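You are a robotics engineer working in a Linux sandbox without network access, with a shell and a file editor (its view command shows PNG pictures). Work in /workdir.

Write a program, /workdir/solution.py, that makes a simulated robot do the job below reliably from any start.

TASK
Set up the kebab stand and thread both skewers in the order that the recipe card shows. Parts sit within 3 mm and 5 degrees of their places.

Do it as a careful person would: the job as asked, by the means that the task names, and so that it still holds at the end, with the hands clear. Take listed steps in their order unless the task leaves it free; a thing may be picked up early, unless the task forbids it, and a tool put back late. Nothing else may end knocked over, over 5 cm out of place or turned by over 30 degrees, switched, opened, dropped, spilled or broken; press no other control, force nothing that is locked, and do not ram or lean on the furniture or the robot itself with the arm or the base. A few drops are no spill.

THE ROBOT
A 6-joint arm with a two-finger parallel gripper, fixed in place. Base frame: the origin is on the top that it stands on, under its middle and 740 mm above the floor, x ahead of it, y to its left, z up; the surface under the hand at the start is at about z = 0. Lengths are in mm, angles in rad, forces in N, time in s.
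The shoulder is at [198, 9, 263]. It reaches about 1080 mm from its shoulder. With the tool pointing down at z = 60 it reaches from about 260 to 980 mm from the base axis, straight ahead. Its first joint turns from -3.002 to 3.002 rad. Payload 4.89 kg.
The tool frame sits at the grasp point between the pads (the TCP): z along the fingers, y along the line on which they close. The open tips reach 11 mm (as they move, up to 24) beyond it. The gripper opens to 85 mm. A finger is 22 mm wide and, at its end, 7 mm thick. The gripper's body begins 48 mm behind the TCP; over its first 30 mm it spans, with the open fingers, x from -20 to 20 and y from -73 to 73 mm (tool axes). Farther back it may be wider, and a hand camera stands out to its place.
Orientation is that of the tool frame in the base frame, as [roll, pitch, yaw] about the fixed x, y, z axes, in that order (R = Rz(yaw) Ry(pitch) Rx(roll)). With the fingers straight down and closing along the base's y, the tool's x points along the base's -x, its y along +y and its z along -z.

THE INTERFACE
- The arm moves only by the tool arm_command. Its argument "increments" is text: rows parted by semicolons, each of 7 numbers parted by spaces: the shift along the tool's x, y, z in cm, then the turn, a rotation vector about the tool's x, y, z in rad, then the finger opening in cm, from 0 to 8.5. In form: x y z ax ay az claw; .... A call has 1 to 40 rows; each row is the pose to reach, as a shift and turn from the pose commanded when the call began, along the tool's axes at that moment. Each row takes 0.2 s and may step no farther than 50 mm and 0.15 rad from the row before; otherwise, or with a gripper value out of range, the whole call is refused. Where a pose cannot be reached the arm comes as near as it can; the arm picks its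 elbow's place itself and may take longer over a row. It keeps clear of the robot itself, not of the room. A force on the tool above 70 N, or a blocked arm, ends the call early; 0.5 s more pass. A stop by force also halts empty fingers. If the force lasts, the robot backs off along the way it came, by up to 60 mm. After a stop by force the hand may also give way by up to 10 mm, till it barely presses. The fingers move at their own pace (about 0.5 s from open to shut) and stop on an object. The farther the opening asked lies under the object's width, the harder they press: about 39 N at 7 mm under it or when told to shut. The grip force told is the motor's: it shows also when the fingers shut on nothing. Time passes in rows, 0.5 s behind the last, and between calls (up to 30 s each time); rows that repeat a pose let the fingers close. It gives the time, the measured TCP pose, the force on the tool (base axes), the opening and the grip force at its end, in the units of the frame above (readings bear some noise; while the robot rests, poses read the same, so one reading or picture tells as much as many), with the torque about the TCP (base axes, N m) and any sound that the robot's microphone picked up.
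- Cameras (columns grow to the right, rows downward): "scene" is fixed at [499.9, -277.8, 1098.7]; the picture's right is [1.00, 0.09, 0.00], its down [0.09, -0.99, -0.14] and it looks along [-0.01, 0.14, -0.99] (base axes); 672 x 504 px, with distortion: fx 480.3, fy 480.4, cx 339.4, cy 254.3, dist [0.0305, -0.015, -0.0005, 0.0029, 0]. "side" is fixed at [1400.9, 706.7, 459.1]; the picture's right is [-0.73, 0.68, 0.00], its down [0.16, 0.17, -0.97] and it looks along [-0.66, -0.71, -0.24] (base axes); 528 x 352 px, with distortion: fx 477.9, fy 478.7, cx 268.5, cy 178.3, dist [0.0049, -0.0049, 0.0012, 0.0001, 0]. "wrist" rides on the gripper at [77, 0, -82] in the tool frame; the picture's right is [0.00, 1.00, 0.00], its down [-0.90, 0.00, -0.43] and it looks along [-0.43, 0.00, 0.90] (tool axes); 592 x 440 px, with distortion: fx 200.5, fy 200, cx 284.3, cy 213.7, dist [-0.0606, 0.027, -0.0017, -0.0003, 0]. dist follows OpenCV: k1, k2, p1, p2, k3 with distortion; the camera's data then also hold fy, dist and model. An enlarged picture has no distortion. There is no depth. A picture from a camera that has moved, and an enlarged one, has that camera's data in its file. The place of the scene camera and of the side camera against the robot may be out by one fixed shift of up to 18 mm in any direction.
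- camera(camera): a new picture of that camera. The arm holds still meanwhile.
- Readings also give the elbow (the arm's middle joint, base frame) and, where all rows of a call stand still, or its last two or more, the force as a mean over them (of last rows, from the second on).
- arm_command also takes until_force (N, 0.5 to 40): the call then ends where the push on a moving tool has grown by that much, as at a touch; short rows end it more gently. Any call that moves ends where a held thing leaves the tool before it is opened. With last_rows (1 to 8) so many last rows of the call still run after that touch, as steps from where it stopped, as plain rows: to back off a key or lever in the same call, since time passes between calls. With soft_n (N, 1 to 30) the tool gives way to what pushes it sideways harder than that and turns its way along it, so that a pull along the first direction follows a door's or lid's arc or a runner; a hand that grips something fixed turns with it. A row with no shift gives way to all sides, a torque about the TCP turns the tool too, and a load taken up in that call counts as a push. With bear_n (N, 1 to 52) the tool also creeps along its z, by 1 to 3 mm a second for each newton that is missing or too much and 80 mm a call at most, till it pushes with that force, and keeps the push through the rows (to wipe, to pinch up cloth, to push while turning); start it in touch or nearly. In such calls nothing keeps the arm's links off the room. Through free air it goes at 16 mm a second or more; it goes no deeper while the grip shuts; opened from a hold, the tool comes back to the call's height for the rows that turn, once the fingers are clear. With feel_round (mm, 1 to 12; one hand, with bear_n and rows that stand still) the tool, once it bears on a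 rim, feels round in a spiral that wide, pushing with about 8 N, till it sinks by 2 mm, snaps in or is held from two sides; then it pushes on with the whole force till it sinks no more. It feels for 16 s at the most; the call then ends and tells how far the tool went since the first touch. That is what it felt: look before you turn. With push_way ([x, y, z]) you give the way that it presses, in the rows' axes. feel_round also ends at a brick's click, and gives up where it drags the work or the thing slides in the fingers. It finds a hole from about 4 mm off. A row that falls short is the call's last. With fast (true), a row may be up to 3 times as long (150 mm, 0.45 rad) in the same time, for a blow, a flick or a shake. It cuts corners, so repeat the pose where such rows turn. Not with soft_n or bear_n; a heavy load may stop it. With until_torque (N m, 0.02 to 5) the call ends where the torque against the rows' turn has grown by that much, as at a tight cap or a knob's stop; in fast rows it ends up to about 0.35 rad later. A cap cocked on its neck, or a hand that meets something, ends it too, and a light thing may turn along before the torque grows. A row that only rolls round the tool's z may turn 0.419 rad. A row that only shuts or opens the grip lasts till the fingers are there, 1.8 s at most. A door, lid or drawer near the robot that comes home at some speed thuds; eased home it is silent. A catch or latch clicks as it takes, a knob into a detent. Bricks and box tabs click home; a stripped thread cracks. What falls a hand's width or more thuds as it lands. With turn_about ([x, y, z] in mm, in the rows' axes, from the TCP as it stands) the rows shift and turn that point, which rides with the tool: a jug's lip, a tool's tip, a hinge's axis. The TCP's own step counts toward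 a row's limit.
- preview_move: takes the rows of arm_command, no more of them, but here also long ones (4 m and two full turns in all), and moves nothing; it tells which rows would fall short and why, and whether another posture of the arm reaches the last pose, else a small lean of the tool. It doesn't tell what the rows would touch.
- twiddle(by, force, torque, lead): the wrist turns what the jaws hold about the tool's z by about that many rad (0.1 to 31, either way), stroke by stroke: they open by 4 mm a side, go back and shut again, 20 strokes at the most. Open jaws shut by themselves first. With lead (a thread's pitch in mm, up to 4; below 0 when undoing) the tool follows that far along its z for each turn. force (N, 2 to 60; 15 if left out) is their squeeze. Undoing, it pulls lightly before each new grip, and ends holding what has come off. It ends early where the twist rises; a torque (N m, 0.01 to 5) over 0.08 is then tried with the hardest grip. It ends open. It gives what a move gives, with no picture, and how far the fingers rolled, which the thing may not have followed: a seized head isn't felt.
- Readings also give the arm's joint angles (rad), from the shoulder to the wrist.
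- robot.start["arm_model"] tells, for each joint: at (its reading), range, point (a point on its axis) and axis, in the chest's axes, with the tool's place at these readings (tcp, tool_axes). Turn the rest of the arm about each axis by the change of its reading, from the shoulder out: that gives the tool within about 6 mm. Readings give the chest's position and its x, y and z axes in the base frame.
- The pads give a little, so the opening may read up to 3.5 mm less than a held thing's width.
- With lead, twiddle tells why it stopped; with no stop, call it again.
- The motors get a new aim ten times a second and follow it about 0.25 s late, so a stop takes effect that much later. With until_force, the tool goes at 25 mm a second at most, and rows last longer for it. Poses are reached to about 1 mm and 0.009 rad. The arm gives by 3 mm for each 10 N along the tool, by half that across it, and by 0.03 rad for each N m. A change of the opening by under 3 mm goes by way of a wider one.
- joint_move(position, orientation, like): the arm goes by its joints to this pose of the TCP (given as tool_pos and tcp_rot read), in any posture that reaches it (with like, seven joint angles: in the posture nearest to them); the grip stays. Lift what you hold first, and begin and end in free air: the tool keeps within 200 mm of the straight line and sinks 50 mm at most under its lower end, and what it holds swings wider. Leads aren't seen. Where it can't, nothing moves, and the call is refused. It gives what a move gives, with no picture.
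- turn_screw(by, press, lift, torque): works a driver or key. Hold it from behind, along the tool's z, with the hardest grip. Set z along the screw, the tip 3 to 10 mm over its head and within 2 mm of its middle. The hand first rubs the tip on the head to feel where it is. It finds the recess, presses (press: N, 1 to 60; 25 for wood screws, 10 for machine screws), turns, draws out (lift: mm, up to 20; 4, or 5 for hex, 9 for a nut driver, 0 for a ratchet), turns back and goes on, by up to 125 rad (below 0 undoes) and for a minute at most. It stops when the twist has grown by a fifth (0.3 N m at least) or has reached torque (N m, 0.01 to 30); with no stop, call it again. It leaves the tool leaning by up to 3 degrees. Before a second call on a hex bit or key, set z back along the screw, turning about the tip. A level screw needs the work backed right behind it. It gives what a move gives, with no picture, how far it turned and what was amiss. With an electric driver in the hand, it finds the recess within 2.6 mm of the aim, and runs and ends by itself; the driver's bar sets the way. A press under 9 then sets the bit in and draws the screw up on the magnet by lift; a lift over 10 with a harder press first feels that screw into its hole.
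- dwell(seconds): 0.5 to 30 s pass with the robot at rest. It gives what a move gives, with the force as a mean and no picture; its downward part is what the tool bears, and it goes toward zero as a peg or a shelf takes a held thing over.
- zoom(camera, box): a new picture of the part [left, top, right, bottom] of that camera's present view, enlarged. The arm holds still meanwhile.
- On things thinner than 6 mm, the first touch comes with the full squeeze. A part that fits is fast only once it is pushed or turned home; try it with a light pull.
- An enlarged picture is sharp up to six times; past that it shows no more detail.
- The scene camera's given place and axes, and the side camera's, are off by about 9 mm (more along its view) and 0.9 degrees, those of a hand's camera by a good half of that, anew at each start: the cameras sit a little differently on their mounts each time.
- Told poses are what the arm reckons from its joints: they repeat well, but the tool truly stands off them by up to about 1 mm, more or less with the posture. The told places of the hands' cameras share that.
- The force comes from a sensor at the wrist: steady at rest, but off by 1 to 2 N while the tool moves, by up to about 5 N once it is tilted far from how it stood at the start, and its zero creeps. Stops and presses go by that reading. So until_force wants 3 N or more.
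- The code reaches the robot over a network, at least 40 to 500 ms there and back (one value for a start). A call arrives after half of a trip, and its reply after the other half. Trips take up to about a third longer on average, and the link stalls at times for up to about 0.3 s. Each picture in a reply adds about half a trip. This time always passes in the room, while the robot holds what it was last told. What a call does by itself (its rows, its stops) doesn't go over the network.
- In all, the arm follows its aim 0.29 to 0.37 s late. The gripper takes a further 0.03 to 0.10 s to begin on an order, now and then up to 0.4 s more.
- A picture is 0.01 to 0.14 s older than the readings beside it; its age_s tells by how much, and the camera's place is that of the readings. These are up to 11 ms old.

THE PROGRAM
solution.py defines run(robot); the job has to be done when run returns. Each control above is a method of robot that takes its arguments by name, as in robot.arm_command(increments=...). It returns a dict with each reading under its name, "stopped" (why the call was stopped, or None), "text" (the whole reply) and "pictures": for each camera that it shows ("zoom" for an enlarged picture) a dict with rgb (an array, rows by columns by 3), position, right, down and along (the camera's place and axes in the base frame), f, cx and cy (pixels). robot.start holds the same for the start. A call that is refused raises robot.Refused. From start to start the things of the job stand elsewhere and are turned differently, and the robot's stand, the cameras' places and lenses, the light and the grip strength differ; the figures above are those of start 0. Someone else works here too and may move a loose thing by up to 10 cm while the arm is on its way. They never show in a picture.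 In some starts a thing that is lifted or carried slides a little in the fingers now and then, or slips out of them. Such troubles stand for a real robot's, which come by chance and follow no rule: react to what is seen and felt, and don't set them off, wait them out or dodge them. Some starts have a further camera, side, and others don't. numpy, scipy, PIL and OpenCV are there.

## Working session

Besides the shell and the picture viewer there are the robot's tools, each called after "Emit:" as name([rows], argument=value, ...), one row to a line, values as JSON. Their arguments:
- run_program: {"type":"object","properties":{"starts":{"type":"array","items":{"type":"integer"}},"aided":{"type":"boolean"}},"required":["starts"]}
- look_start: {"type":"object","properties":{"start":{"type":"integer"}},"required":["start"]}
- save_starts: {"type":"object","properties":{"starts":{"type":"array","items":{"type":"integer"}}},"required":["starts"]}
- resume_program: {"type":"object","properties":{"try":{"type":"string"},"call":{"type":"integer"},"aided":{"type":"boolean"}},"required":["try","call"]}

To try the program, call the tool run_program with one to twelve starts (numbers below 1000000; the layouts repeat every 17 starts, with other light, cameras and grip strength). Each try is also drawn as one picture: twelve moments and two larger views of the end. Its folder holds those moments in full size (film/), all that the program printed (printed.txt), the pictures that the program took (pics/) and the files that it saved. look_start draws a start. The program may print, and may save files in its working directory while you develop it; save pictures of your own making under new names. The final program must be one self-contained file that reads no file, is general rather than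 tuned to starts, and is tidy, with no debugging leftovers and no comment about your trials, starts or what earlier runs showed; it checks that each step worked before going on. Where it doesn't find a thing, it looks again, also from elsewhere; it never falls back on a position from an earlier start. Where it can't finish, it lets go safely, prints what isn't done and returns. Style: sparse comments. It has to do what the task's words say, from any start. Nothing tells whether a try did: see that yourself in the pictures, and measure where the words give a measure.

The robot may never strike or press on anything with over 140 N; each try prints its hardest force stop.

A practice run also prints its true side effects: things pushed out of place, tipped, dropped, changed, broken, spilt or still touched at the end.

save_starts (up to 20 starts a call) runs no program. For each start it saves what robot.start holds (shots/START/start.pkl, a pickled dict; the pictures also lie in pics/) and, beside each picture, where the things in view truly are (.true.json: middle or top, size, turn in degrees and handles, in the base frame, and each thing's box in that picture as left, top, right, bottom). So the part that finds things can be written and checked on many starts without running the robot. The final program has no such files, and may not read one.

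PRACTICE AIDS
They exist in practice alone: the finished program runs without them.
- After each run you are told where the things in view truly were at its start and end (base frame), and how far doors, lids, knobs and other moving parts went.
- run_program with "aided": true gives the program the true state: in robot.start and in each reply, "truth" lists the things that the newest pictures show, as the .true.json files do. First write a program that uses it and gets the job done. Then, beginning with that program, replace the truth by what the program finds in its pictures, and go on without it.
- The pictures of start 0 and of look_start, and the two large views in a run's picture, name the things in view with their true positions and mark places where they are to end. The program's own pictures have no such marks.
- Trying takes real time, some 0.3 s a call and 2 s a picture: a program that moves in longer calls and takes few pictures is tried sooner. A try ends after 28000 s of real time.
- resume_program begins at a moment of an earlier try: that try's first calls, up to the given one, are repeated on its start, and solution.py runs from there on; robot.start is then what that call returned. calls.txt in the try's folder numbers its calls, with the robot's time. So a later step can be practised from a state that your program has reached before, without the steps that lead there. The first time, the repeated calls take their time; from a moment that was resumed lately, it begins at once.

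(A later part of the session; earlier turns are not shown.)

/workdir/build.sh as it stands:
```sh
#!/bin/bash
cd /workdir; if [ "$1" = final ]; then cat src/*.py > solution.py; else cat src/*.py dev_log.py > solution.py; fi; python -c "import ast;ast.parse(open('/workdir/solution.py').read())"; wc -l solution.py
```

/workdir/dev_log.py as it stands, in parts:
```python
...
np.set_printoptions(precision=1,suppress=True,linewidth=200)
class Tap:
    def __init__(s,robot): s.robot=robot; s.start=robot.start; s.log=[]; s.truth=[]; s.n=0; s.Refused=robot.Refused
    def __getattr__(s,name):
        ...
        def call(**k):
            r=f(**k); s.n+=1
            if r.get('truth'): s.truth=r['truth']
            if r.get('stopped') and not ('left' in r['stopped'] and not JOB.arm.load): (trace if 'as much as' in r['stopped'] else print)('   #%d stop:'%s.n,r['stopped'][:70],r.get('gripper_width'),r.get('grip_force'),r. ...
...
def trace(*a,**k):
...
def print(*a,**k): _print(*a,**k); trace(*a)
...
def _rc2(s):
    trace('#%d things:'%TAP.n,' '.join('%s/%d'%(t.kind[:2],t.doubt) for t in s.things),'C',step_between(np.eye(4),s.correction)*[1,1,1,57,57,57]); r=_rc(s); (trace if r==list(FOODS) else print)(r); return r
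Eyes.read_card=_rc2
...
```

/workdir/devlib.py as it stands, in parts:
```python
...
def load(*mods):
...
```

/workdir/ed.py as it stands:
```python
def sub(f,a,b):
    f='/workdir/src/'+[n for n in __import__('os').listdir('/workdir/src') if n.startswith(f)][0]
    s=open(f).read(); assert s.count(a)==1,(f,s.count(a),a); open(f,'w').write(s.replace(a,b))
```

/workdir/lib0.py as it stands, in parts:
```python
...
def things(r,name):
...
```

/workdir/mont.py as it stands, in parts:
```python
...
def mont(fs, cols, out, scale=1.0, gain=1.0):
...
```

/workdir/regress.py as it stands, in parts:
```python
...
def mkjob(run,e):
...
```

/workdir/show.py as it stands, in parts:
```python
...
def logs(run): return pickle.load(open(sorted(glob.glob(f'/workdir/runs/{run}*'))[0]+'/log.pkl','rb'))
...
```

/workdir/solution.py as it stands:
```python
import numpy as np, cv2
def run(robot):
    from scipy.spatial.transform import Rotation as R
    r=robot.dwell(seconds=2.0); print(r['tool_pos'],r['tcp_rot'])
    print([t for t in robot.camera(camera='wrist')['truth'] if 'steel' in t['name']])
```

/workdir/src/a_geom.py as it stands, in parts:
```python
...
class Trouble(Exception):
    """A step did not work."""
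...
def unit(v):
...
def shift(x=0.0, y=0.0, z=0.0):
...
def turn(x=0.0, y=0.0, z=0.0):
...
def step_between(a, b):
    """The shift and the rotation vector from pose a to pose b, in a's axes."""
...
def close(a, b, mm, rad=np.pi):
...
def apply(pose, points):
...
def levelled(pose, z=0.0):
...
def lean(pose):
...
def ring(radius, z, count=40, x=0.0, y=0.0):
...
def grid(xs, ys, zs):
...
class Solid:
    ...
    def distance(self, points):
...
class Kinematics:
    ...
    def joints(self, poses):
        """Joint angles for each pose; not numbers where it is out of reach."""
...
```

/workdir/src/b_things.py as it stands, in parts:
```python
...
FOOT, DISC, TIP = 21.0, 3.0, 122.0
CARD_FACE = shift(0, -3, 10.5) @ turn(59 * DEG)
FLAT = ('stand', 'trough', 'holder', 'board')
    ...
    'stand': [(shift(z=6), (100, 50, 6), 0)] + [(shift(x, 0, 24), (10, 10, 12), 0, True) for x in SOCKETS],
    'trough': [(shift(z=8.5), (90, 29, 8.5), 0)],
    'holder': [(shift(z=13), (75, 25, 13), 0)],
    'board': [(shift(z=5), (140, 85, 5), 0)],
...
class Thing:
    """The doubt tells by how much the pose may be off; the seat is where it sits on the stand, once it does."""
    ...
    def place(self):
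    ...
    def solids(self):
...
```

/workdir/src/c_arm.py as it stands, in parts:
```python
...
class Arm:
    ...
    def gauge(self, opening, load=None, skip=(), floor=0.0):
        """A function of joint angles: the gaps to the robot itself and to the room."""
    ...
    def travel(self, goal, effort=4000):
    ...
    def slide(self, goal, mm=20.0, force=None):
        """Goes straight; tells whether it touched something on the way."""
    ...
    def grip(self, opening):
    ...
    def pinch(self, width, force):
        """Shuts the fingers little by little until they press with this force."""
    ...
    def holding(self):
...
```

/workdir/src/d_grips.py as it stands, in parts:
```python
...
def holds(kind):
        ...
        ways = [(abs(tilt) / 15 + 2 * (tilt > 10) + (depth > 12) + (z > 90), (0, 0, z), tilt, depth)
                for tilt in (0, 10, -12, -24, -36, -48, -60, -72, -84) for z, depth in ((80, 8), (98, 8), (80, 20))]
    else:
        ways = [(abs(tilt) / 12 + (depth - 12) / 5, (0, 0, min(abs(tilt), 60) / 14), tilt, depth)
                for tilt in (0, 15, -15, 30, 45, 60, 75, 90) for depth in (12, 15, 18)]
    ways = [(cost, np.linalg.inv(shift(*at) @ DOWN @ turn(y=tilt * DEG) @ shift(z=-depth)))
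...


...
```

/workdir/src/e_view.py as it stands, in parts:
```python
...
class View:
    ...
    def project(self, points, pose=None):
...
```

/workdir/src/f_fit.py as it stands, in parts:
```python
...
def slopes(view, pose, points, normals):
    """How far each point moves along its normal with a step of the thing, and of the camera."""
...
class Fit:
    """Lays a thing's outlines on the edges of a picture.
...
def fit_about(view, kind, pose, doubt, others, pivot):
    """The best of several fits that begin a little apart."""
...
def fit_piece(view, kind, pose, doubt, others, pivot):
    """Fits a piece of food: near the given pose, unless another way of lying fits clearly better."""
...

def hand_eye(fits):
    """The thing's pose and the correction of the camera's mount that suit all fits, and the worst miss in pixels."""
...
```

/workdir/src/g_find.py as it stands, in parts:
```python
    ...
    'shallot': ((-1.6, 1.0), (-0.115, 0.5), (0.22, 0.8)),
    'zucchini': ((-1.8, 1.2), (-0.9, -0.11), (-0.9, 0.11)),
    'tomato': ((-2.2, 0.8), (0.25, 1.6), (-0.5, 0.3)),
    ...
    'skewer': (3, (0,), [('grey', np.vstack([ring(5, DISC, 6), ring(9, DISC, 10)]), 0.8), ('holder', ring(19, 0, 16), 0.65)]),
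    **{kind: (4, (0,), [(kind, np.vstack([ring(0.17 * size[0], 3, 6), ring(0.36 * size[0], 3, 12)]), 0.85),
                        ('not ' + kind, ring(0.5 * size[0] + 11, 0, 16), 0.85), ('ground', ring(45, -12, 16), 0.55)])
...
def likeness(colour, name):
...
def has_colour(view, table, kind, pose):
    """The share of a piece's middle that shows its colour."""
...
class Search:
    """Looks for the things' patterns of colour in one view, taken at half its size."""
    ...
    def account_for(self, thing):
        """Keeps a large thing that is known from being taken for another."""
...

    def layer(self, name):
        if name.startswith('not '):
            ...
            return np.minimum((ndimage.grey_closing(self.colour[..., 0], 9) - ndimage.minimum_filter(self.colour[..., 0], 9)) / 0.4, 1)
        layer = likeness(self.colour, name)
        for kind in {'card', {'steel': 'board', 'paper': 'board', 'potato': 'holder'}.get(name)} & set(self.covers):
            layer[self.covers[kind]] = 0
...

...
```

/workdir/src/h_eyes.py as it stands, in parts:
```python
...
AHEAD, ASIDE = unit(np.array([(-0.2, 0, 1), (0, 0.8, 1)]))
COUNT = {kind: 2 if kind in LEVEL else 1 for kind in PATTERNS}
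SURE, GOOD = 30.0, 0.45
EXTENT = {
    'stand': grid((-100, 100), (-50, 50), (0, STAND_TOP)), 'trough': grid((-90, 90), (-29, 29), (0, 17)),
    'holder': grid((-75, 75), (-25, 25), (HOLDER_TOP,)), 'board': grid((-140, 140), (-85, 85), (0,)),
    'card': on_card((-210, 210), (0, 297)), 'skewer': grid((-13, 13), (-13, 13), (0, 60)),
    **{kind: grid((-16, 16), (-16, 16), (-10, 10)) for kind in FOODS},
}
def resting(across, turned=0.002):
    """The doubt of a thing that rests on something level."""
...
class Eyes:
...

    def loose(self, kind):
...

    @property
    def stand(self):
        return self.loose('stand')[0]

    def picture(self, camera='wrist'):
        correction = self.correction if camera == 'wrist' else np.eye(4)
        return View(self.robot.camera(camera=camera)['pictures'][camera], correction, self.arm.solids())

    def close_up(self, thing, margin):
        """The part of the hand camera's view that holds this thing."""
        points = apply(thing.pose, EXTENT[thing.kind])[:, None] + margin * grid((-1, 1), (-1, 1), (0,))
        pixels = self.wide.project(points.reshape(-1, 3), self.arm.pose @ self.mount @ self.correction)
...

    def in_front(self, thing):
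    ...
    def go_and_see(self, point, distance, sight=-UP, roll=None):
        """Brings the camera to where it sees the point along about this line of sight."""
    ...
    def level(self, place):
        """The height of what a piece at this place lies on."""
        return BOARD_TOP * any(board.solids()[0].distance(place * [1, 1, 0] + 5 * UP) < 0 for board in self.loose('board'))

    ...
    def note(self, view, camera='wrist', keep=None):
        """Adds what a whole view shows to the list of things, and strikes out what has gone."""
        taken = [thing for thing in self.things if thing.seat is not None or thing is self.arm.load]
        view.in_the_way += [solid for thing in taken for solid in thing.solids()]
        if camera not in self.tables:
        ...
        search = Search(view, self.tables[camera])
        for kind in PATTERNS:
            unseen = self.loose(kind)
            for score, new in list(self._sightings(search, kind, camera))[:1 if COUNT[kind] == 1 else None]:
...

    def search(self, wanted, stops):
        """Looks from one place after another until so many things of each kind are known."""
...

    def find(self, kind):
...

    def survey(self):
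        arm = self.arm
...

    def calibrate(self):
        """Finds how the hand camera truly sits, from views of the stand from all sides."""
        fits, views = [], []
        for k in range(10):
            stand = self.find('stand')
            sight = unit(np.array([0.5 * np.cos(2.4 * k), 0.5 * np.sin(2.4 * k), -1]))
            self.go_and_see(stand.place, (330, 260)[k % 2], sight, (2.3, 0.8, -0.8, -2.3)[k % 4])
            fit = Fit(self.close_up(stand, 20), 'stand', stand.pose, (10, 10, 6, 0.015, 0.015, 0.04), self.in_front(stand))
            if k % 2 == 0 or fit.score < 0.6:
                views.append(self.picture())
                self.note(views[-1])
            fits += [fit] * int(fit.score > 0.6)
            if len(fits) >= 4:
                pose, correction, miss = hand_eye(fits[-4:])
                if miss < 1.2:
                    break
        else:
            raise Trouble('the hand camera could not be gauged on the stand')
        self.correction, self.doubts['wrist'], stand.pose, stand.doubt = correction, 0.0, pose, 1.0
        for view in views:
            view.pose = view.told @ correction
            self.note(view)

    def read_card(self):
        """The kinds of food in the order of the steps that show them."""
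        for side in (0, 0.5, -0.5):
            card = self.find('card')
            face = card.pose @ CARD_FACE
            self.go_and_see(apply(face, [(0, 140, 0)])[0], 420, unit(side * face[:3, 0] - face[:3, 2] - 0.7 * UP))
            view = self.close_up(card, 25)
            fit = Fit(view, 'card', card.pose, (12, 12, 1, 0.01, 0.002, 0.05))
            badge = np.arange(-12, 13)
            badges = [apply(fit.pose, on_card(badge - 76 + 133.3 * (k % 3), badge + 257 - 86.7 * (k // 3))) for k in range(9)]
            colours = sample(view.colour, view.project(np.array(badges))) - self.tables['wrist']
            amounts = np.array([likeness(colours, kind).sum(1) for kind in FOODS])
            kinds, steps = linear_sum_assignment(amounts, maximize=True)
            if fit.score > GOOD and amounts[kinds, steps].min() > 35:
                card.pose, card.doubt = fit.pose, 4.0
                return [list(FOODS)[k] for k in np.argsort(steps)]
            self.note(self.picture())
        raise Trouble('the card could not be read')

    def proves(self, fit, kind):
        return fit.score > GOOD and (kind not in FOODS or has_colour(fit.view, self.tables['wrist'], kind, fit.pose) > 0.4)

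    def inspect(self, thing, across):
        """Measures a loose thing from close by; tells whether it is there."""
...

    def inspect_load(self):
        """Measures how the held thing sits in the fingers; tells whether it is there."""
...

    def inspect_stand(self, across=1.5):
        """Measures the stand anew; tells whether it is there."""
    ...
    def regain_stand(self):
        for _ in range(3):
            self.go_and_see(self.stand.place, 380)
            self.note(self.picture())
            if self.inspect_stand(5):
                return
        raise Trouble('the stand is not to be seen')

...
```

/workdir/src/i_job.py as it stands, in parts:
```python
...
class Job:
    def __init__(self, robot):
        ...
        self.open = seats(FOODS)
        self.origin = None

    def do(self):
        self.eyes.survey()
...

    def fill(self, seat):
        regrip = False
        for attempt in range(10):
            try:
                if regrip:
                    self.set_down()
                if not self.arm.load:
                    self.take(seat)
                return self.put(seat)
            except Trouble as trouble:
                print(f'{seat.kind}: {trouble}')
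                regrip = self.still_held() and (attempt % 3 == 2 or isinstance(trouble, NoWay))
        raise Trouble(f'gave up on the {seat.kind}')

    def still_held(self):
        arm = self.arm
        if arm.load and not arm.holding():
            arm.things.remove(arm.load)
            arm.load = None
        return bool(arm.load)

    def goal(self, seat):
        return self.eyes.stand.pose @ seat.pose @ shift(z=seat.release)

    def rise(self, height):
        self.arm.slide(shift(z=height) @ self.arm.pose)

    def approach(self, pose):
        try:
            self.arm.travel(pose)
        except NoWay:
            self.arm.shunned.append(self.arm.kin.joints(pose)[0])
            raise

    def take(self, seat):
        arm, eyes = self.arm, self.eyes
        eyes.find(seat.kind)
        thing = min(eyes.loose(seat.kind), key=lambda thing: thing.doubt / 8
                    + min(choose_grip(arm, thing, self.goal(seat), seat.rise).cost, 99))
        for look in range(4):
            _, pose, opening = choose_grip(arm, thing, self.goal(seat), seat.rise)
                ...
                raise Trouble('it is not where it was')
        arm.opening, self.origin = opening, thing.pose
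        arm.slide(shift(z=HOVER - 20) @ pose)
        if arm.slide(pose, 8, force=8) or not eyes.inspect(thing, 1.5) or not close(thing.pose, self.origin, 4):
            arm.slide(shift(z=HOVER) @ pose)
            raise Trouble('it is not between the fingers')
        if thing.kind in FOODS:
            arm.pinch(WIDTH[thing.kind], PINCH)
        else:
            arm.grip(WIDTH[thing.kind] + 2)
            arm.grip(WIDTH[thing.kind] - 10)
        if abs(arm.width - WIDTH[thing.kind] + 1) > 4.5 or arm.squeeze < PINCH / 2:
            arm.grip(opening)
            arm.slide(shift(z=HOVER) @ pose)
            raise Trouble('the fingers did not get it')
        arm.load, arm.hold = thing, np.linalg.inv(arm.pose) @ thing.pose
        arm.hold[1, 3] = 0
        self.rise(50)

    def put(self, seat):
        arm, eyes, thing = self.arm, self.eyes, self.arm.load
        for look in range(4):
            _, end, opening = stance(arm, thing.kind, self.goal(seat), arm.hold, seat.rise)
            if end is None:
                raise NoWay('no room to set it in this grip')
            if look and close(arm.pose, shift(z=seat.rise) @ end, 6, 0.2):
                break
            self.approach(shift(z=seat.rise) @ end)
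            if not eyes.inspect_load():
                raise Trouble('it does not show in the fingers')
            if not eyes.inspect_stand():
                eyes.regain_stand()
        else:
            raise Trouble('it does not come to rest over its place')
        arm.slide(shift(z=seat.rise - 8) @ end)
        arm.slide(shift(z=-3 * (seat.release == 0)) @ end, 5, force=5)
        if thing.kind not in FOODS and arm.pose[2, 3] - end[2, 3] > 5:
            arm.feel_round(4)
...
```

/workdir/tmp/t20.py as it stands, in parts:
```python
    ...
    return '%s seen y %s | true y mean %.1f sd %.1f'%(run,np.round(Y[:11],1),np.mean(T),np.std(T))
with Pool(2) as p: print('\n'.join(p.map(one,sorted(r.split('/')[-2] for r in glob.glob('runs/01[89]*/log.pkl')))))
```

View /workdir/tmp/a.png

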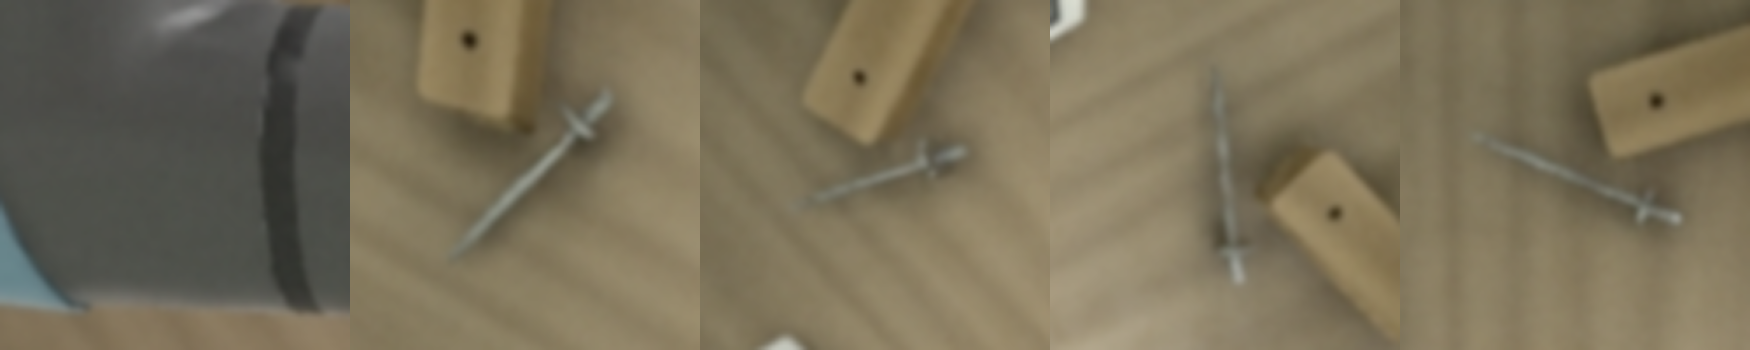

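```bash
cd /workdir; cp -r src old/src_ctx5b; python - <<'E'
from ed import sub
# things
sub('b',"""    'trough': [(shift(z=8.5), (90, 29, 8.5), 0)],
""","""    'trough': [(shift(z=2), (90, 29, 2), 0)] + [(shift(x, 0, 8.5), (2, 29, 8.5), 0) for x in (-88, 88)]
              + [(shift(0, y, 8.5), (90, 2, 8.5), 0) for y in (-27, 27)],
""")
sub('b',"""CARD_FACE = ""","""FALLEN = shift(-50, 0, 13) @ turn(y=95.5 * DEG)
CARD_FACE = """)
# grips
sub('d',"""for z, depth in ((80, 8), (98, 8), (80, 20))]
""","""for z, depth in ((80, 8), (98, 8), (80, 20))]
        ways += [(8 + depth - 19 + z / 50, (0, 0, z), tilt, depth)
                 for z, tilt in ((38, -62), (48, -72), (58, -80), (68, -86)) for depth in (19, 20, 21, 22)]
""")
# calibration
s=open('src/f_fit.py').read(); s=s[:s.index('def hand_eye')]+'''def hand_eye(groups):
    """The correction of the camera's mount that suits all fits, the thing's pose, and the worst miss in pixels.

    The fits of a group share a posture of the arm, and with it the arm's own small error.
    """
    doubt = np.array([(6, 6, 12, 0.012, 0.012, 0.012), (30, 30, 0.5, 0.001, 0.001, 0.3)]
                     + [(0.7, 0.7, 0.7, 0.0015, 0.0015, 0.0015)] * len(groups))
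    gone, start = np.zeros(doubt.shape), levelled(groups[-1][0].pose)
    for slack in (20, 5, 2, 1, 1, 1):
        correction, common, *errors = map(nudge, gone * doubt)
        normal, pull, worst = np.eye(gone.size), -gone.ravel(), 0.0
        for k, group in enumerate(groups):
            pose = start @ common @ errors[k]
            for fit in group:
                fit.view.pose = fit.view.told @ correction
                miss = ((fit.pixels - fit.view.project(apply(pose, fit.points))) * fit.normals).sum(1)
                slope = np.zeros((len(miss), *doubt.shape))
                slope[:, 1], slope[:, 0] = slopes(fit.view, pose, fit.points, fit.normals)
                slope[:, 2 + k] = slope[:, 1]
                slope = (slope * doubt).reshape(len(miss), -1)
                weighted = slope.T * 0.2 * fit.weights / (1 + (miss / slack) ** 2)
                normal, pull = normal + weighted @ slope, pull + weighted @ miss
                worst = max(worst, np.average(np.abs(miss), weights=fit.weights))
        gone = gone + np.linalg.solve(normal, pull).reshape(gone.shape)
    return correction, pose, worst
'''
open('src/f_fit.py','w').write(s)
s=open('src/h_eyes.py').read(); a=s.index('    def calibrate'); b=s.index('    def read_card')
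s=s[:a]+'''    def calibrate(self):
        """Finds how the hand camera truly sits, from views of the stand from all sides and from close above."""
        groups, views = [], []
        for k in range(10):
            stand = self.find('stand')
            sight = unit(np.array([0.5 * np.cos(2.4 * k), 0.5 * np.sin(2.4 * k), -1]))
            self.go_and_see(stand.place, (330, 260)[k % 2], sight, (2.3, 0.8, -0.8, -2.3)[k % 4])
            fit = Fit(self.close_up(stand, 20), 'stand', stand.pose, (10, 10, 6, 0.015, 0.015, 0.04), self.in_front(stand))
            if k % 2 == 0 or fit.score < 0.6:
                views.append(self.picture())
                self.note(views[-1])
            groups += [[fit]] * int(fit.score > 0.6)
            if len(groups) >= 4 and self._adopt(groups[-4:]):
                break
        else:
            raise Trouble('the hand camera could not be gauged on the stand')
        self.doubts['wrist'] = 0.0
        for view in views:
            view.pose = view.told @ self.correction
            self.note(view)
        for _ in range(2):
            rolled = list(self._rolled_fits())
            if rolled and self._adopt(groups[-4:] + [rolled]):
                return
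            self.regain_stand()
            groups = []

    def _adopt(self, groups):
        correction, pose, miss = hand_eye(groups)
        if miss < 1.2:
            self.correction, self.stand.pose, self.stand.doubt = correction, levelled(pose, pose[2, 3]), 1.0
        return miss < 1.2

    def _rolled_fits(self):
        """Fits of the stand from close above, between which only the last joint turns."""
        arm, stand = self.arm, self.stand
        poses = np.array([shift(*stand.place + 80 * UP) @ DOWN @ turn(z=spin * DEG) for spin in range(0, 360, 10)])
        q = arm.kin.joints(poses)
        own, room = arm.gauge(arm.opening)(q)
        usable = np.flatnonzero((own > 20) & (room > 15))
        for roll in (-2.1, 0, 2.1) if len(usable) else ():
            try:
                arm.travel(poses[usable[np.abs(q[usable, 5] - roll).argmin()]], effort=150)
            except NoWay:
                continue
            fit = Fit(self.close_up(stand, 5), 'stand', stand.pose, (2, 2, 2, 0.005, 0.005, 0.01), self.in_front(stand))
            if fit.score > 0.6:
                yield fit

'''+s[b:]
open('src/h_eyes.py','w').write(s)
# finding
sub('g',"""    **{kind: (4, (0,),""","""    'fallen': (3, range(0, 180, 3), [('thin', grid(x + np.arange(0, 41, 8), (0,), (8,)), 0.8) for x in (-20, -65, 20)]
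               + [('not thin', grid(np.arange(-30, 61, 10), (y,), (8,)), 0.6) for y in (-16, 16)]
               + [('not thin', grid((end * 82, end * 90, end * 98), (0,), (8,)), 0.8) for end in (1, -1)]),
    **{kind: (4, (0,),""")
sub('g',"""        layer = likeness(self.colour, name)
""","""        layer = self.thin() if name == 'thin' else likeness(self.colour, name)
""")
sub('g',"""    def layer(self, name):""",'''    def thin(self):
        """Lines that are bluer or darker than what lies on both sides of them."""
        green, red, blue = cv2.split(self.view.colour)
        lines = np.maximum(*[ndimage.white_tophat(cv2.GaussianBlur(layer, (0, 0), 0.6), 9) for layer in (5 * (blue - red), -2 * green)])
        return np.clip(2 * ndimage.maximum_filter(lines, 2)[1::2, 1::2] - 0.7, 0, 1)

    def layer(self, name):''')
sub('h',"COUNT = {kind: 2 if kind in LEVEL else 1 for kind in PATTERNS}","COUNT = {kind: 2 if kind in LEVEL else 1 for kind in PATTERNS if kind in SOLIDS}")
sub('h',"        for kind in PATTERNS:\n","        for kind in COUNT:\n")
sub('h',"grid((-13, 13), (-13, 13), (0, 60))","grid((-13, 13), (-13, 13), (0, 60))")
sub('g',"'zucchini': ((-1.8, 1.2), (-0.9, -0.11), (-0.9, 0.11))","'zucchini': ((-1.8, 1.2), (-0.9, -0.11), (-0.9, 0.12))")
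sub('h',"""        return fit.score > GOOD and (kind not in FOODS or has_colour(fit.view, self.tables['wrist'], kind, fit.pose) > 0.4)""",
"""        coloured = kind not in FOODS or has_colour(fit.view, self.tables['wrist'], kind, fit.pose) > 0.4
        return fit.score > (GOOD if coloured else 0.75)""")
sub('h',"""        return BOARD_TOP * any(board.solids()[0].distance(place * [1, 1, 0] + 5 * UP) < 0 for board in self.loose('board'))""",
"""        bases = [thing.solids()[0] for thing in self.things if thing.kind in FLAT and thing is not self.arm.load]
        return max([base.top for base in bases if base.distance(np.r_[place[:2], base.top - 1]) < 0], default=0.0)""")
sub('h',"for thing in taken for solid in thing.solids()]","for thing in taken if thing.kind != 'trough' or thing.seat is None for solid in thing.solids()]")
E
cat > tmp/t22.py <<'E'
import sys; sys.path.insert(0,'/workdir')
from regress import *
run='019_start46'; ims=[]
for e in logs(run):
    if e['n'] in (67,69,72,74,76,78,80,82,84,86):
        job=mkjob(run,e); v=mkview(e,e['C']); v.in_the_way=job.arm.solids(); t0=time.time()
        s=Search(v,e['tables']['wrist'])
        for t in job.arm.things:
            if t.kind=='card': s.account_for(t)
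        F=s.find('fallen',900)
        print(e['n'],'%.1fs'%(time.time()-t0),[(round(a,2),P[:2,3].round(),round(np.degrees(np.arctan2(P[1,0],P[0,0])))) for a,P in F])
        if e['n'] in(72,76,82): ims.append(cv2.resize(np.dstack([(s.layer('thin')*s.open*255).astype(np.uint8)]*3),None,fx=2,fy=2))
mont(ims,3,'tmp/a.png',0.8)
E
python tmp/t22.py
```

```text
67 0.5s [(np.float64(0.98), array([ 480., -174.]), 12), (np.float64(0.98), array([ 498., -171.]), 18), (np.float64(0.98), array([447., -98.]), 24), (np.float64(0.98), array([507., -81.]), 12)]
69 0.4s [(np.float64(0.52), array([579., -90.]), 111), (np.float64(0.3), array([570., -69.]), 120)]
72 0.4s [(np.float64(1.0), array([ 237., -336.]), 69), (np.float64(0.68), array([ 246., -315.]), 75), (np.float64(0.66), array([456., -99.]), 15), (np.float64(0.52), array([495., -90.]), 30)]
74 0.4s [(np.float64(0.98), array([ 519., -165.]), 24), (np.float64(0.98), array([ 478., -174.]), 9), (np.float64(0.97), array([ 501., -168.]), 15), (np.float64(0.8), array([ 441., -102.]), 15)]
76 0.6s [(np.float64(0.99), array([ 238., -330.]), 69), (np.float64(0.98), array([ 447., -105.]), 27), (np.float64(0.96), array([528., -81.]), 27), (np.float64(0.92), array([504., -87.]), 9)]
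78 0.6s [(np.float64(0.99), array([ 239., -328.]), 69), (np.float64(0.56), array([ 234., -351.]), 69), (np.float64(0.24), array([ 246., -303.]), 75)]
80 0.5s [(np.float64(0.98), array([ 453., -104.]), 27), (np.float64(0.98), array([525., -82.]), 27), (np.float64(0.98), array([477., -96.]), 27), (np.float64(0.98), array([502., -86.]), 27)]
82 0.4s [(np.float64(1.0), array([ 237., -337.]), 66), (np.float64(0.66), array([ 246., -315.]), 72), (np.float64(0.61), array([129., 152.]), 93), (np.float64(0.48), array([ 417., -165.]), 126)]
84 0.7s [(np.float64(0.99), array([ 818., -690.]), 177), (np.float64(0.64), array([ 837., -690.]), 177), (np.float64(0.64), array([ 930., -687.]), 177), (np.float64(0.58), array([1095., -276.]), 87)]
86 0.7s [(np.float64(0.96), array([465., -93.]), 12), (np.float64(0.87), array([525., -75.]), 12), (np.float64(0.84), array([ 243., -321.]), 75), (np.float64(0.71), array([486., -87.]), 12)]
```

```bash
cd /workdir; python - <<'E'
from ed import sub
s=open('src/h_eyes.py').read(); a=s.index('    def search('); b=s.index('    def survey')
s=s[:a]+'''    def note_fallen(self, view):
        """Adds a skewer that lies flat, if the view shows one."""
        view.in_the_way += [thing.solids()[0] for thing in self.things if thing.kind in ('stand', 'card', 'skewer') and thing.doubt < SURE]
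        for _, pose in Search(view, self.tables['wrist']).find('fallen', 700):
            thing = Thing('skewer', shift(z=self.level(pose[:3, 3])) @ pose @ FALLEN)
            if self.inspect(thing, 6, 0.6):
                return self.things.append(thing)

    def count(self, kind):
        return sum(thing.doubt < SURE for thing in self.loose(kind))

    def search(self, wanted, stops, middle=None):
        """Looks from one place after another until so many things of each kind are known."""
        middle = self.middle if middle is None else middle * [1, 1, 0]
        places, followed = [middle, *(middle + ring(300, 0, 6)[[0, 2, 4, 1, 3, 5]])], []
        for _ in range(stops):
            lacking = [kind for kind, count in wanted.items() if self.count(kind) < count]
            hints = [thing for kind in lacking for thing in self.loose(kind) if thing.doubt >= SURE and thing not in followed]
            if not lacking or not hints + places:
                break
            followed += hints[:1]
            self.arm.opening = self.arm.opening if self.arm.load else 85.0
            try:
                self.go_and_see(hints[0].place * [1, 1, 0] if hints else places.pop(0), 450)
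            except NoWay:
                continue
            view = self.picture()
            self.note(view)
            if self.begun and self.count('skewer') < wanted.get('skewer', 0):
                self.note_fallen(view)

    def find(self, kind, count=1, near=None):
        """Sees to it that so many loose things of this kind are known; gives the surest."""
        self.search({kind: count}, 2, near)
        if self.count(kind) < count:
            self.note(self.picture('scene'), 'scene')
            self.search({kind: count}, 10, near)
        if len(self.loose(kind)) < count:
            raise Trouble(f'a {kind} is nowhere to be seen')
        return self.loose(kind)[0]

'''+s[b:]
open('src/h_eyes.py','w').write(s)
sub('h',"""    @property
    def stand(self):
        return self.loose('stand')[0]
""","""    @property
    def stand(self):
        return self.loose('stand')[0]

    @property
    def begun(self):
        return any(thing.seat is not None for thing in self.things)
""")
sub('h',"""    def proves(self, fit, kind):""","""    def proves(self, fit, kind, least=GOOD):""")
sub('h',"(GOOD if coloured else 0.75)","(least if coloured else 0.75)")
s=open('src/h_eyes.py').read(); a=s.index('    def inspect(self'); b=s.index('    def inspect_load')
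s=s[:a]+'''    def inspect(self, thing, across, least=GOOD):
        """Measures a loose thing from close by; tells whether it is there."""
        kind, pose = thing.kind, thing.pose
        view, others = self.close_up(thing, 10 + 2 * across), self.in_front(thing)
        if kind in FOODS:
            fit = fit_piece(view, kind, pose, resting(across), others, shift(*thing.place))
        elif lean(pose) > 45 * DEG:
            pivot = pose @ np.linalg.inv(FALLEN)
            doubt = 2 * across, across, across / 4, 0.002, across / 300, across / 100
            fits = [fit_about(view, kind, pivot @ turn(z=spin) @ FALLEN, doubt, others, pivot) for spin in (0, np.pi)]
            fit = max(fits, key=lambda fit: fit.score)
        else:
            fit = fit_about(view, kind, pose, resting(across, across / 100), others, pose)
            if kind == 'trough' and fit.score < 0.7:
                askew = fit_about(view, kind, pose, (across, across, 2 * across, 0.1, 0.06, across / 100), others, pose)
                fit = askew if askew.score > fit.score + 0.1 else fit
        if not self.proves(fit, kind, least):
            return False
        thing.pose, thing.doubt = fit.pose @ turn(np.pi * (kind in FOODS and fit.pose[2, 2] < 0)), 2.0
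        return True

'''+s[b:]
open('src/h_eyes.py','w').write(s)
sub('h',"grid((-13, 13), (-13, 13), (0, 60))","grid((-13, 13), (-13, 13), (0, 60))")
sub('h',"""        points = apply(thing.pose, EXTENT[thing.kind])[:, None]""","""        fallen = thing.kind == 'skewer' and lean(thing.pose) > 45 * DEG
        points = apply(thing.pose, EXTENT['fallen' if fallen else thing.kind])[:, None]""")
sub('h',"""    **{kind: grid((-16, 16), (-16, 16), (-10, 10)) for kind in FOODS},""","""    'fallen': grid((0,), (-13, 13), (-FOOT, TIP)), **{kind: grid((-16, 16), (-16, 16), (-10, 10)) for kind in FOODS},""")
sub('h',"""        for _ in range(3):
            self.go_and_see(self.stand.place, 380)
            self.note(self.picture())
            if self.inspect_stand(5):
                return
""","""        for distance in (300, 400, 400):
            self.go_and_see(self.find('stand').place, distance)
            self.note(self.picture())
            if self.inspect_stand(5):
                return
            self.stand.doubt += SURE * (distance > 300)
""")
# job
s=open('src/i_job.py').read(); a=s.index('    def fill('); b=s.index('    def goal')
s=s[:a]+'''    def fill(self, seat):
        regrip = False
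        for attempt in range(10):
            try:
                if regrip:
                    self.set_down()
                if self.lost is not None and self.recover(seat):
                    return
                if not self.arm.load:
                    self.take(seat)
                return self.put(seat)
            except Trouble as trouble:
                print(f'{seat.kind}: {trouble}')
                regrip = self.still_held() and (attempt % 3 == 2 or isinstance(trouble, NoWay))
        raise Trouble(f'gave up on the {seat.kind}')

    def still_held(self):
        arm = self.arm
        if arm.load and not arm.holding():
            self.lose(arm.load)
        return bool(arm.load)

    def lose(self, thing):
        self.arm.things.remove(thing)
        self.arm.load, self.lost = None, thing.place

    def recover(self, seat):
        """Looks for what was lost; tells whether it has ended in its seat."""
        arm, eyes = self.arm, self.eyes
        if np.linalg.norm((self.lost - self.goal(seat)[:3, 3])[:2]) < 150:
            self.back_away()
            eyes.regain_stand()
            if self.confirm(seat):
                self.lost = None
                return True
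        eyes.find(seat.kind, sum(other.kind == seat.kind for other in self.open), self.lost)
        self.lost = None
        return False

    def confirm(self, seat):
        """Tells whether the seat is filled, and if so lists the thing in it."""
        thing = Thing(seat.kind, self.eyes.stand.pose @ seat.pose)
        thing.seat = seat.pose
        self.arm.things.append(thing)
        if not self.eyes.sits(thing):
            self.arm.things.remove(thing)
        return thing in self.arm.things

'''+s[b:]
open('src/i_job.py','w').write(s)
sub('i',"""        self.origin = None

""","""        self.origin = self.lost = None

""")
sub('i',"""        arm, eyes = self.arm, self.eyes
        if np.linalg.norm((self.lost - self.goal(seat)[:3, 3])[:2]) < 150:
            self.back_away()
            eyes.regain_stand()
""","""        eyes = self.eyes
        if np.linalg.norm((self.lost - self.goal(seat)[:3, 3])[:2]) < 150:
            eyes.regain_stand()
""")
sub('i',"""        if arm.load and not arm.holding():
            self.lose(arm.load)
        return bool(arm.load)

    def lose(self, thing):
        self.arm.things.remove(thing)
        self.arm.load, self.lost = None, thing.place
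""","""        if arm.load and not arm.holding():
            self.part_with(WIDTH[arm.load.kind] + 12, HOVER)
        return bool(arm.load)

    def part_with(self, opening, height):
        \"\"\"Opens the fingers and rises; where the thing is then remains to be seen.\"\"\"
        arm = self.arm
        arm.things.remove(arm.load)
        arm.load, self.lost = None, arm.load.place
        arm.grip(opening)
        self.rise(height)
""")
sub('i',"""        arm.load = None
        arm.grip(opening)
        thing.pose, thing.seat = eyes.stand.pose @ seat.pose, seat.pose
        self.rise(max(HOVER, seat.rise + 13))
        if not eyes.sits(thing):
            arm.things.remove(thing)
            raise Trouble('it does not sit in its place')
""","""        self.part_with(opening, max(HOVER, seat.rise + 13))
        if not self.confirm(seat):
            raise Trouble('it does not sit in its place')
""")
sub('i',"""            if self.confirm(seat):
                self.lost = None
                return True
""","""            if self.confirm(seat):
                return True
""")
sub('i',"""        if not self.eyes.sits(thing):
            self.arm.things.remove(thing)
        return thing in self.arm.things
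""","""        if self.eyes.sits(thing):
            self.lost = None
            return True
        self.arm.things.remove(thing)
        return False
""")
sub('i',"""        arm, eyes, thing = self.arm, self.eyes, self.arm.load
        for look in range(4):""","""        arm, eyes, thing = self.arm, self.eyes, self.arm.load
        regained = False
        for look in range(4):""")
sub('i',"""            if not eyes.inspect_stand():
                eyes.regain_stand()
""","""            if not eyes.inspect_stand() and not regained:
                eyes.regain_stand()
                regained = True
""")
s=open('src/i_job.py').read(); a=s.index("        arm.opening, self.origin = opening, thing.pose"); b=s.index('    def put(')
s=s[:a]+'''        arm.opening, self.origin = opening, thing.pose
        arm.slide(shift(z=HOVER - 20) @ pose)
        try:
            self.grasp(thing, pose)
        except Trouble:
            arm.load = None
            arm.grip(opening)
            arm.slide(shift(z=HOVER) @ pose)
            arm.shunned.append(arm.q)
            raise

    def grasp(self, thing, pose):
        """Goes down to the thing, shuts the fingers on it and lifts it."""
        arm, eyes = self.arm, self.eyes
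        arm.slide(pose, 8, force=8)
        if not close(arm.pose, pose, 4) or not eyes.inspect(thing, 1.5) or not close(thing.pose, self.origin, 4):
            raise Trouble('it is not between the fingers')
        if thing.kind in FOODS:
            arm.pinch(WIDTH[thing.kind], PINCH)
        else:
            arm.grip(WIDTH[thing.kind] + 2)
            arm.grip(WIDTH[thing.kind] - 10)
        if abs(arm.width - WIDTH[thing.kind] + 1) > min(4.5, WIDTH[thing.kind] / 2) or arm.squeeze < PINCH / 2:
            raise Trouble('the fingers did not get it')
        arm.load, arm.hold = thing, np.linalg.inv(arm.pose) @ thing.pose
        arm.hold[1, 3] = 0
        try:
            self.rise(50)
            if not eyes.inspect_load() or thing.place[2] < self.origin[2, 3] + 38:
                arm.slide(pose, 8, force=4)
                raise Trouble('it did not come up with the fingers')
        except Trouble:
            thing.pose, thing.doubt = self.origin, 10.0
            raise

'''+s[b:]
open('src/i_job.py','w').write(s)
E
python - <<'E'
s=open('/workdir/dev_log.py').read()
s=s.replace("trace('#%d things:'","print('cal',step_between(np.eye(4),s.correction)*[1,1,1,57,57,57]) if 0 else trace('#%d things:'")
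open('/workdir/dev_log.py','w').write(s)
E
./build.sh; sed -n '/def take/,/def grasp/p' src/i_job.py | head -24
```

```text
1565 solution.py
    def take(self, seat):
        arm, eyes = self.arm, self.eyes
        eyes.find(seat.kind)
        thing = min(eyes.loose(seat.kind), key=lambda thing: thing.doubt / 8
                    + min(choose_grip(arm, thing, self.goal(seat), seat.rise).cost, 99))
        for look in range(4):
            _, pose, opening = choose_grip(arm, thing, self.goal(seat), seat.rise)
            if pose is None and look:
                raise NoWay('no room to take it')
            if pose is None:
                eyes.go_and_see(thing.place, 240)
            elif look and close(arm.pose, shift(z=HOVER) @ pose, 30, 0.5):
                break
            else:
                arm.opening = opening
                self.approach(shift(z=HOVER) @ pose)
            eyes.note(eyes.picture(), keep=thing)
            if not eyes.inspect(thing, min(2 + thing.doubt / 3, 10)):
                arm.things.remove(thing)
                raise Trouble('it is not where it was')
        arm.opening, self.origin = opening, thing.pose
        arm.slide(shift(z=HOVER - 20) @ pose)
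        try:
            self.grasp(thing, pose)
```

```bash
cd /workdir; python - <<'E'
from ed import sub
sub('i',"""        except Trouble:
            arm.load = None
            arm.grip(opening)
            arm.slide(shift(z=HOVER) @ pose)
            arm.shunned.append(arm.q)
            raise
""","""        except Trouble:
            if arm.load:
                self.part_with(opening, HOVER)
            else:
                arm.grip(opening)
                arm.slide(shift(z=HOVER) @ pose)
                arm.shunned.append(arm.q)
            raise
""")
sub('i',"""        try:
            self.rise(50)
            if not eyes.inspect_load() or thing.place[2] < self.origin[2, 3] + 38:
                arm.slide(pose, 8, force=4)
                raise Trouble('it did not come up with the fingers')
        except Trouble:
            thing.pose, thing.doubt = self.origin, 10.0
            raise
""","""        self.rise(50)
        if not eyes.inspect_load() or thing.place[2] < self.origin[2, 3] + 38:
            arm.slide(pose, 8, force=4)
            raise Trouble('it did not come up with the fingers')
""")
s=open('dev_log.py').read()
s=s.replace("            r=f(**k); s.n+=1\n","""            rows=k.get('increments','').split(';')
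            if name=='arm_command' and JOB.arm.load and JOB.arm.load.kind in DROP and sys._getframe(2).f_code.co_name=='travel' and len(rows)>5:
                DROP.remove(JOB.arm.load.kind); rng=np.random.default_rng(int(s.start['pictures']['wrist']['rgb'].sum())+s.n); j=int(rng.integers(1,len(rows)+1))
                last=rows[j-1].split(); f(increments=';'.join(rows[:j]+[' '.join(last[:6]+['%.2f'%min(8.5,WIDTH[JOB.arm.load.kind]/10+2)])]*3))
                r=f(increments='0 0 0 0 0 0 %s;0 0 0 0 0 0 %s'%(last[6],last[6])); s.n+=2; r['stopped']='DEV: the held thing left'; JOB.arm.width=r['gripper_width']; r['grip_force']=0
                print('   dev drop',JOB.arm.load.kind,'row',j,'of',len(rows),'at',np.array(r['tool_pos'])); return r
            r=f(**k); s.n+=1
""")
s=s.replace("class Tap:","DROP=[]\nclass Tap:")
open('dev_log.py','w').write(s)
E
cat > build.sh <<'E'
#!/bin/bash
# ./build.sh final | ./build.sh ["'trough','skewer'"]  (kinds that the dev wrapper drops once)
cd /workdir; if [ "$1" = final ]; then cat src/*.py > solution.py; else cat src/*.py dev_log.py | sed "s/^DROP=\[\]/DROP=[$1]/" > solution.py; fi; python -c "import ast;ast.parse(open('/workdir/solution.py').read())"; python -m pyflakes solution.py 2>/dev/null | head; wc -l solution.py
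E
./build.sh
```

```text
1570 solution.py
```

Emit:
run_program(starts=[43,46,39,40], aided=true)

```text
start 43: the program ran to its end; ended at 441 s after 224 calls; force stops 0; side effects: none; picture: runs/021_start43/film.png
truly, at the start (base frame, mm): iron kebab stand middle [93.0, 430.0, 18.0], turned -68.0 degrees; drip trough middle [300.0, 480.0, 9.0], turned -96.0 degrees; steel skewer middle [233.0, 174.0, 77.0], turned -128.0 degrees; baby potato middle [156.0, 588.0, 14.0], turned 54.0 degrees; shallot chunk middle [65.0, 580.0, 12.0], turned -25.0 degrees; zucchini round middle [211.0, 889.0, 10.0], turned 80.0 degrees; cherry tomato middle [292.0, 864.0, 14.0], turned -73.0 degrees; steel skewer middle [296.0, 125.0, 77.0], turned -128.0 degrees; baby potato middle [426.0, 848.0, 14.0], turned 71.0 degrees; shallot chunk middle [581.0, 718.0, 12.0], turned 174.0 degrees; zucchini round middle [400.0, 557.0, 10.0], turned -48.0 degrees; cherry tomato middle [213.0, 480.0, 14.0], turned 3.0 degrees; kebab recipe card middle [563.0, 408.0, 133.0], turned -87.0 degrees; skewer holder middle [265.0, 150.0, 13.0], turned -128.0 degrees
truly, at the end (base frame, mm): iron kebab stand middle [93.0, 430.0, 18.0], turned -68.0 degrees; drip trough middle [93.0, 430.0, 21.0], turned -68.0 degrees; steel skewer middle [73.0, 476.0, 87.0], turned -157.0 degrees; baby potato middle [112.0, 383.0, 53.0], turned 13.0 degrees; shallot chunk middle [112.0, 384.0, 79.0], turned -39.0 degrees; zucchini round middle [73.0, 476.0, 101.0], turned 75.0 degrees; cherry tomato middle [74.0, 476.0, 125.0], turned -152.0 degrees; steel skewer middle [112.0, 383.0, 87.0], turned 132.0 degrees; baby potato middle [74.0, 477.0, 53.0], turned -117.0 degrees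; shallot chunk middle [74.0, 475.0, 79.0], turned 112.0 degrees; zucchini round middle [111.0, 384.0, 101.0], turned -35.0 degrees; cherry tomato middle [112.0, 384.0, 125.0], turned -11.0 degrees; white prep board middle [290.0, 720.0, 5.0], turned -90.0 degrees
real 610 calls 224

start 46: the program ran to its end; ended at 404 s after 232 calls; force stops 0; side effects: none; picture: runs/021_start46/film.png
truly, at the start (base frame, mm): iron kebab stand middle [496.0, -131.0, 18.0], turned -163.0 degrees; drip trough middle [307.0, -292.0, 9.0], turned -89.0 degrees; steel skewer middle [169.0, -211.0, 77.0], turned -163.0 degrees; baby potato middle [888.0, -256.0, 14.0], turned 80.0 degrees; shallot chunk middle [760.0, -383.0, 22.0], turned -142.0 degrees; zucchini round middle [757.0, -486.0, 10.0], turned -57.0 degrees; cherry tomato middle [558.0, -261.0, 14.0], turned -127.0 degrees; steel skewer middle [192.0, -287.0, 77.0], turned -163.0 degrees; baby potato middle [493.0, -355.0, 14.0], turned -141.0 degrees; shallot chunk middle [446.0, -261.0, 12.0], turned -89.0 degrees; zucchini round middle [586.0, -333.0, 10.0], turned -94.0 degrees; cherry tomato middle [425.0, -322.0, 14.0], turned -28.0 degrees; white prep board middle [720.0, -290.0, 5.0], turned -180.0 degrees
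truly, at the end (base frame, mm): iron kebab stand middle [496.0, -131.0, 18.0], turned -163.0 degrees; drip trough middle [495.0, -131.0, 21.0], turned -163.0 degrees; steel skewer middle [543.0, -116.0, 87.0], turned 66.0 degrees; baby potato middle [542.0, -117.0, 53.0], turned 68.0 degrees; shallot chunk middle [543.0, -117.0, 79.0], turned -154.0 degrees; zucchini round middle [544.0, -116.0, 101.0], turned -10.0 degrees; cherry tomato middle [449.0, -146.0, 125.0], turned -131.0 degrees; steel skewer middle [448.0, -146.0, 87.0], turned -106.0 degrees; baby potato middle [448.0, -145.0, 53.0], turned -123.0 degrees; shallot chunk middle [447.0, -145.0, 79.0], turned -73.0 degrees; zucchini round middle [448.0, -145.0, 101.0], turned -87.0 degrees; cherry tomato middle [543.0, -116.0, 125.0], turned 10.0 degrees; white prep board middle [720.0, -290.0, 5.0], turned -180.0 degrees
 #29 inspect trough FAIL 0.08/225 moved [ 1.7 -0.1 -0.1] lean 0 err [-38.6 -63.3   0.4] tilt 0 
trough: it is not between the fingers
 #34 inspect trough ok 0.77/243 moved [ -0.6 -20.3   0.1] lean 0 err [0.3 0.8 0.4] tilt 0 
real 570 calls 232

start 39: the program ran to its end; ended at 469 s after 225 calls; force stops 0; side effects: none; picture: runs/021_start39/film.png
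truly, at the start (base frame, mm): iron kebab stand middle [496.0, -137.0, 18.0], turned -88.0 degrees; drip trough middle [295.0, -109.0, 9.0], turned -84.0 degrees; steel skewer middle [201.0, -140.0, 77.0], turned 156.0 degrees; baby potato middle [532.0, -306.0, 14.0], turned -65.0 degrees; shallot chunk middle [763.0, -403.0, 12.0], turned 180.0 degrees; zucchini round middle [891.0, -235.0, 10.0], turned -58.0 degrees; cherry tomato middle [840.0, -383.0, 14.0], turned -85.0 degrees; steel skewer middle [168.0, -213.0, 77.0], turned 156.0 degrees; baby potato middle [317.0, -282.0, 14.0], turned -27.0 degrees; shallot chunk middle [836.0, -174.0, 12.0], turned 87.0 degrees; zucchini round middle [731.0, -214.0, 20.0], turned -22.0 degrees; cherry tomato middle [468.0, -286.0, 14.0], turned 167.0 degrees
truly, at the end (base frame, mm): iron kebab stand middle [496.0, -137.0, 18.0], turned -88.0 degrees; drip trough middle [496.0, -138.0, 21.0], turned -87.0 degrees; steel skewer middle [498.0, -187.0, 87.0], turned -9.0 degrees; baby potato middle [499.0, -187.0, 53.0], turned -57.0 degrees; shallot chunk middle [494.0, -88.0, 79.0], turned 69.0 degrees; zucchini round middle [493.0, -88.0, 101.0], turned -86.0 degrees; cherry tomato middle [493.0, -88.0, 125.0], turned 160.0 degrees; steel skewer middle [494.0, -88.0, 87.0], turned 8.0 degrees; baby potato middle [494.0, -89.0, 53.0], turned -10.0 degrees; shallot chunk middle [498.0, -187.0, 79.0], turned 59.0 degrees; zucchini round middle [498.0, -188.0, 101.0], turned -42.0 degrees; cherry tomato middle [498.0, -188.0, 125.0], turned 169.0 degrees; white prep board middle [720.0, -190.0, 5.0], turned 180.0 degrees; kebab recipe card middle [445.0, -452.0, 133.0], turned 180.0 degrees; skewer holder middle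 [184.0, -177.0, 13.0], turned 156.0 degrees
real 612 calls 225

start 40: the program ran to its end; ended at 483 s after 239 calls; force stops 0; side effects: none; picture: runs/021_start40/film.png
truly, at the start (base frame, mm): iron kebab stand middle [434.0, -168.0, 18.0], turned -30.0 degrees; drip trough middle [262.0, -349.0, 9.0], turned -93.0 degrees; steel skewer middle [175.0, -170.0, 77.0], turned 173.0 degrees; baby potato middle [806.0, -361.0, 14.0], turned -91.0 degrees; shallot chunk middle [680.0, 0.0, 12.0], turned 69.0 degrees; zucchini round middle [530.0, -388.0, 10.0], turned -163.0 degrees; cherry tomato middle [647.0, -543.0, 14.0], turned -172.0 degrees; steel skewer middle [165.0, -249.0, 77.0], turned 173.0 degrees; baby potato middle [648.0, -193.0, 24.0], turned 113.0 degrees; shallot chunk middle [674.0, -276.0, 22.0], turned 152.0 degrees; zucchini round middle [831.0, -213.0, 10.0], turned -127.0 degrees; cherry tomato middle [809.0, -420.0, 14.0], turned 125.0 degrees; kebab recipe card middle [360.0, -570.0, 133.0], turned -180.0 degrees; white prep board middle [670.0, -290.0, 5.0], turned -180.0 degrees; skewer holder middle [170.0, -209.0, 13.0], turned 173.0 degrees
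truly, at the end (base frame, mm): iron kebab stand middle [434.0, -168.0, 18.0], turned -30.0 degrees; drip trough middle [434.0, -168.0, 21.0], turned -30.0 degrees; steel skewer middle [390.0, -144.0, 87.0], turned 15.0 degrees; baby potato middle [389.0, -144.0, 53.0], turned 158.0 degrees; shallot chunk middle [390.0, -144.0, 79.0], turned 47.0 degrees; zucchini round middle [477.0, -193.0, 101.0], turned -149.0 degrees; cherry tomato middle [390.0, -144.0, 125.0], turned 107.0 degrees; steel skewer middle [477.0, -193.0, 87.0], turned 26.0 degrees; baby potato middle [478.0, -192.0, 53.0], turned 103.0 degrees; shallot chunk middle [476.0, -193.0, 79.0], turned 147.0 degrees; zucchini round middle [391.0, -144.0, 101.0], turned -128.0 degrees; cherry tomato middle [477.0, -194.0, 125.0], turned 114.0 degrees; skewer holder middle [170.0, -211.0, 13.0], turned 172.0 degrees; white prep board middle [670.0, -290.0, 5.0], turned -180.0 degrees
real 628 calls 239
```

```bash
cd /workdir; sed -i "s/runs\/01\[89\]\*/runs\/'+sys.argv[1]+'*/" tmp/t20.py; OMP_NUM_THREADS=1 python tmp/t20.py 021; ./build.sh "'skewer','potato'"
```

```text
021_start39 seen y [-0.3 -0.3  0.9 -0.9  1.6 -1.3 -0.2 -0.2 -0.3 -0.1 -0.7] | true y mean 0.1 sd 0.3
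021_start40 seen y [-0.2 -1.3  1.4 -1.2 -1.   1.4 -0.9 -0.3 -0.7  1.3 -0.8] | true y mean -0.0 sd 0.3
021_start43 seen y [ 0.7  1.   1.1 -0.8 -1.1 -1.3 -0.9 -0.8 -0.2 -0.   0.3] | true y mean 0.4 sd 0.6
021_start46 seen y [ 0.7  0.2 -0.4  0.3  0.3  0.5 -0.   0.5  0.8  0.3  0.1] | true y mean 0.1 sd 0.3
1570 solution.py
```

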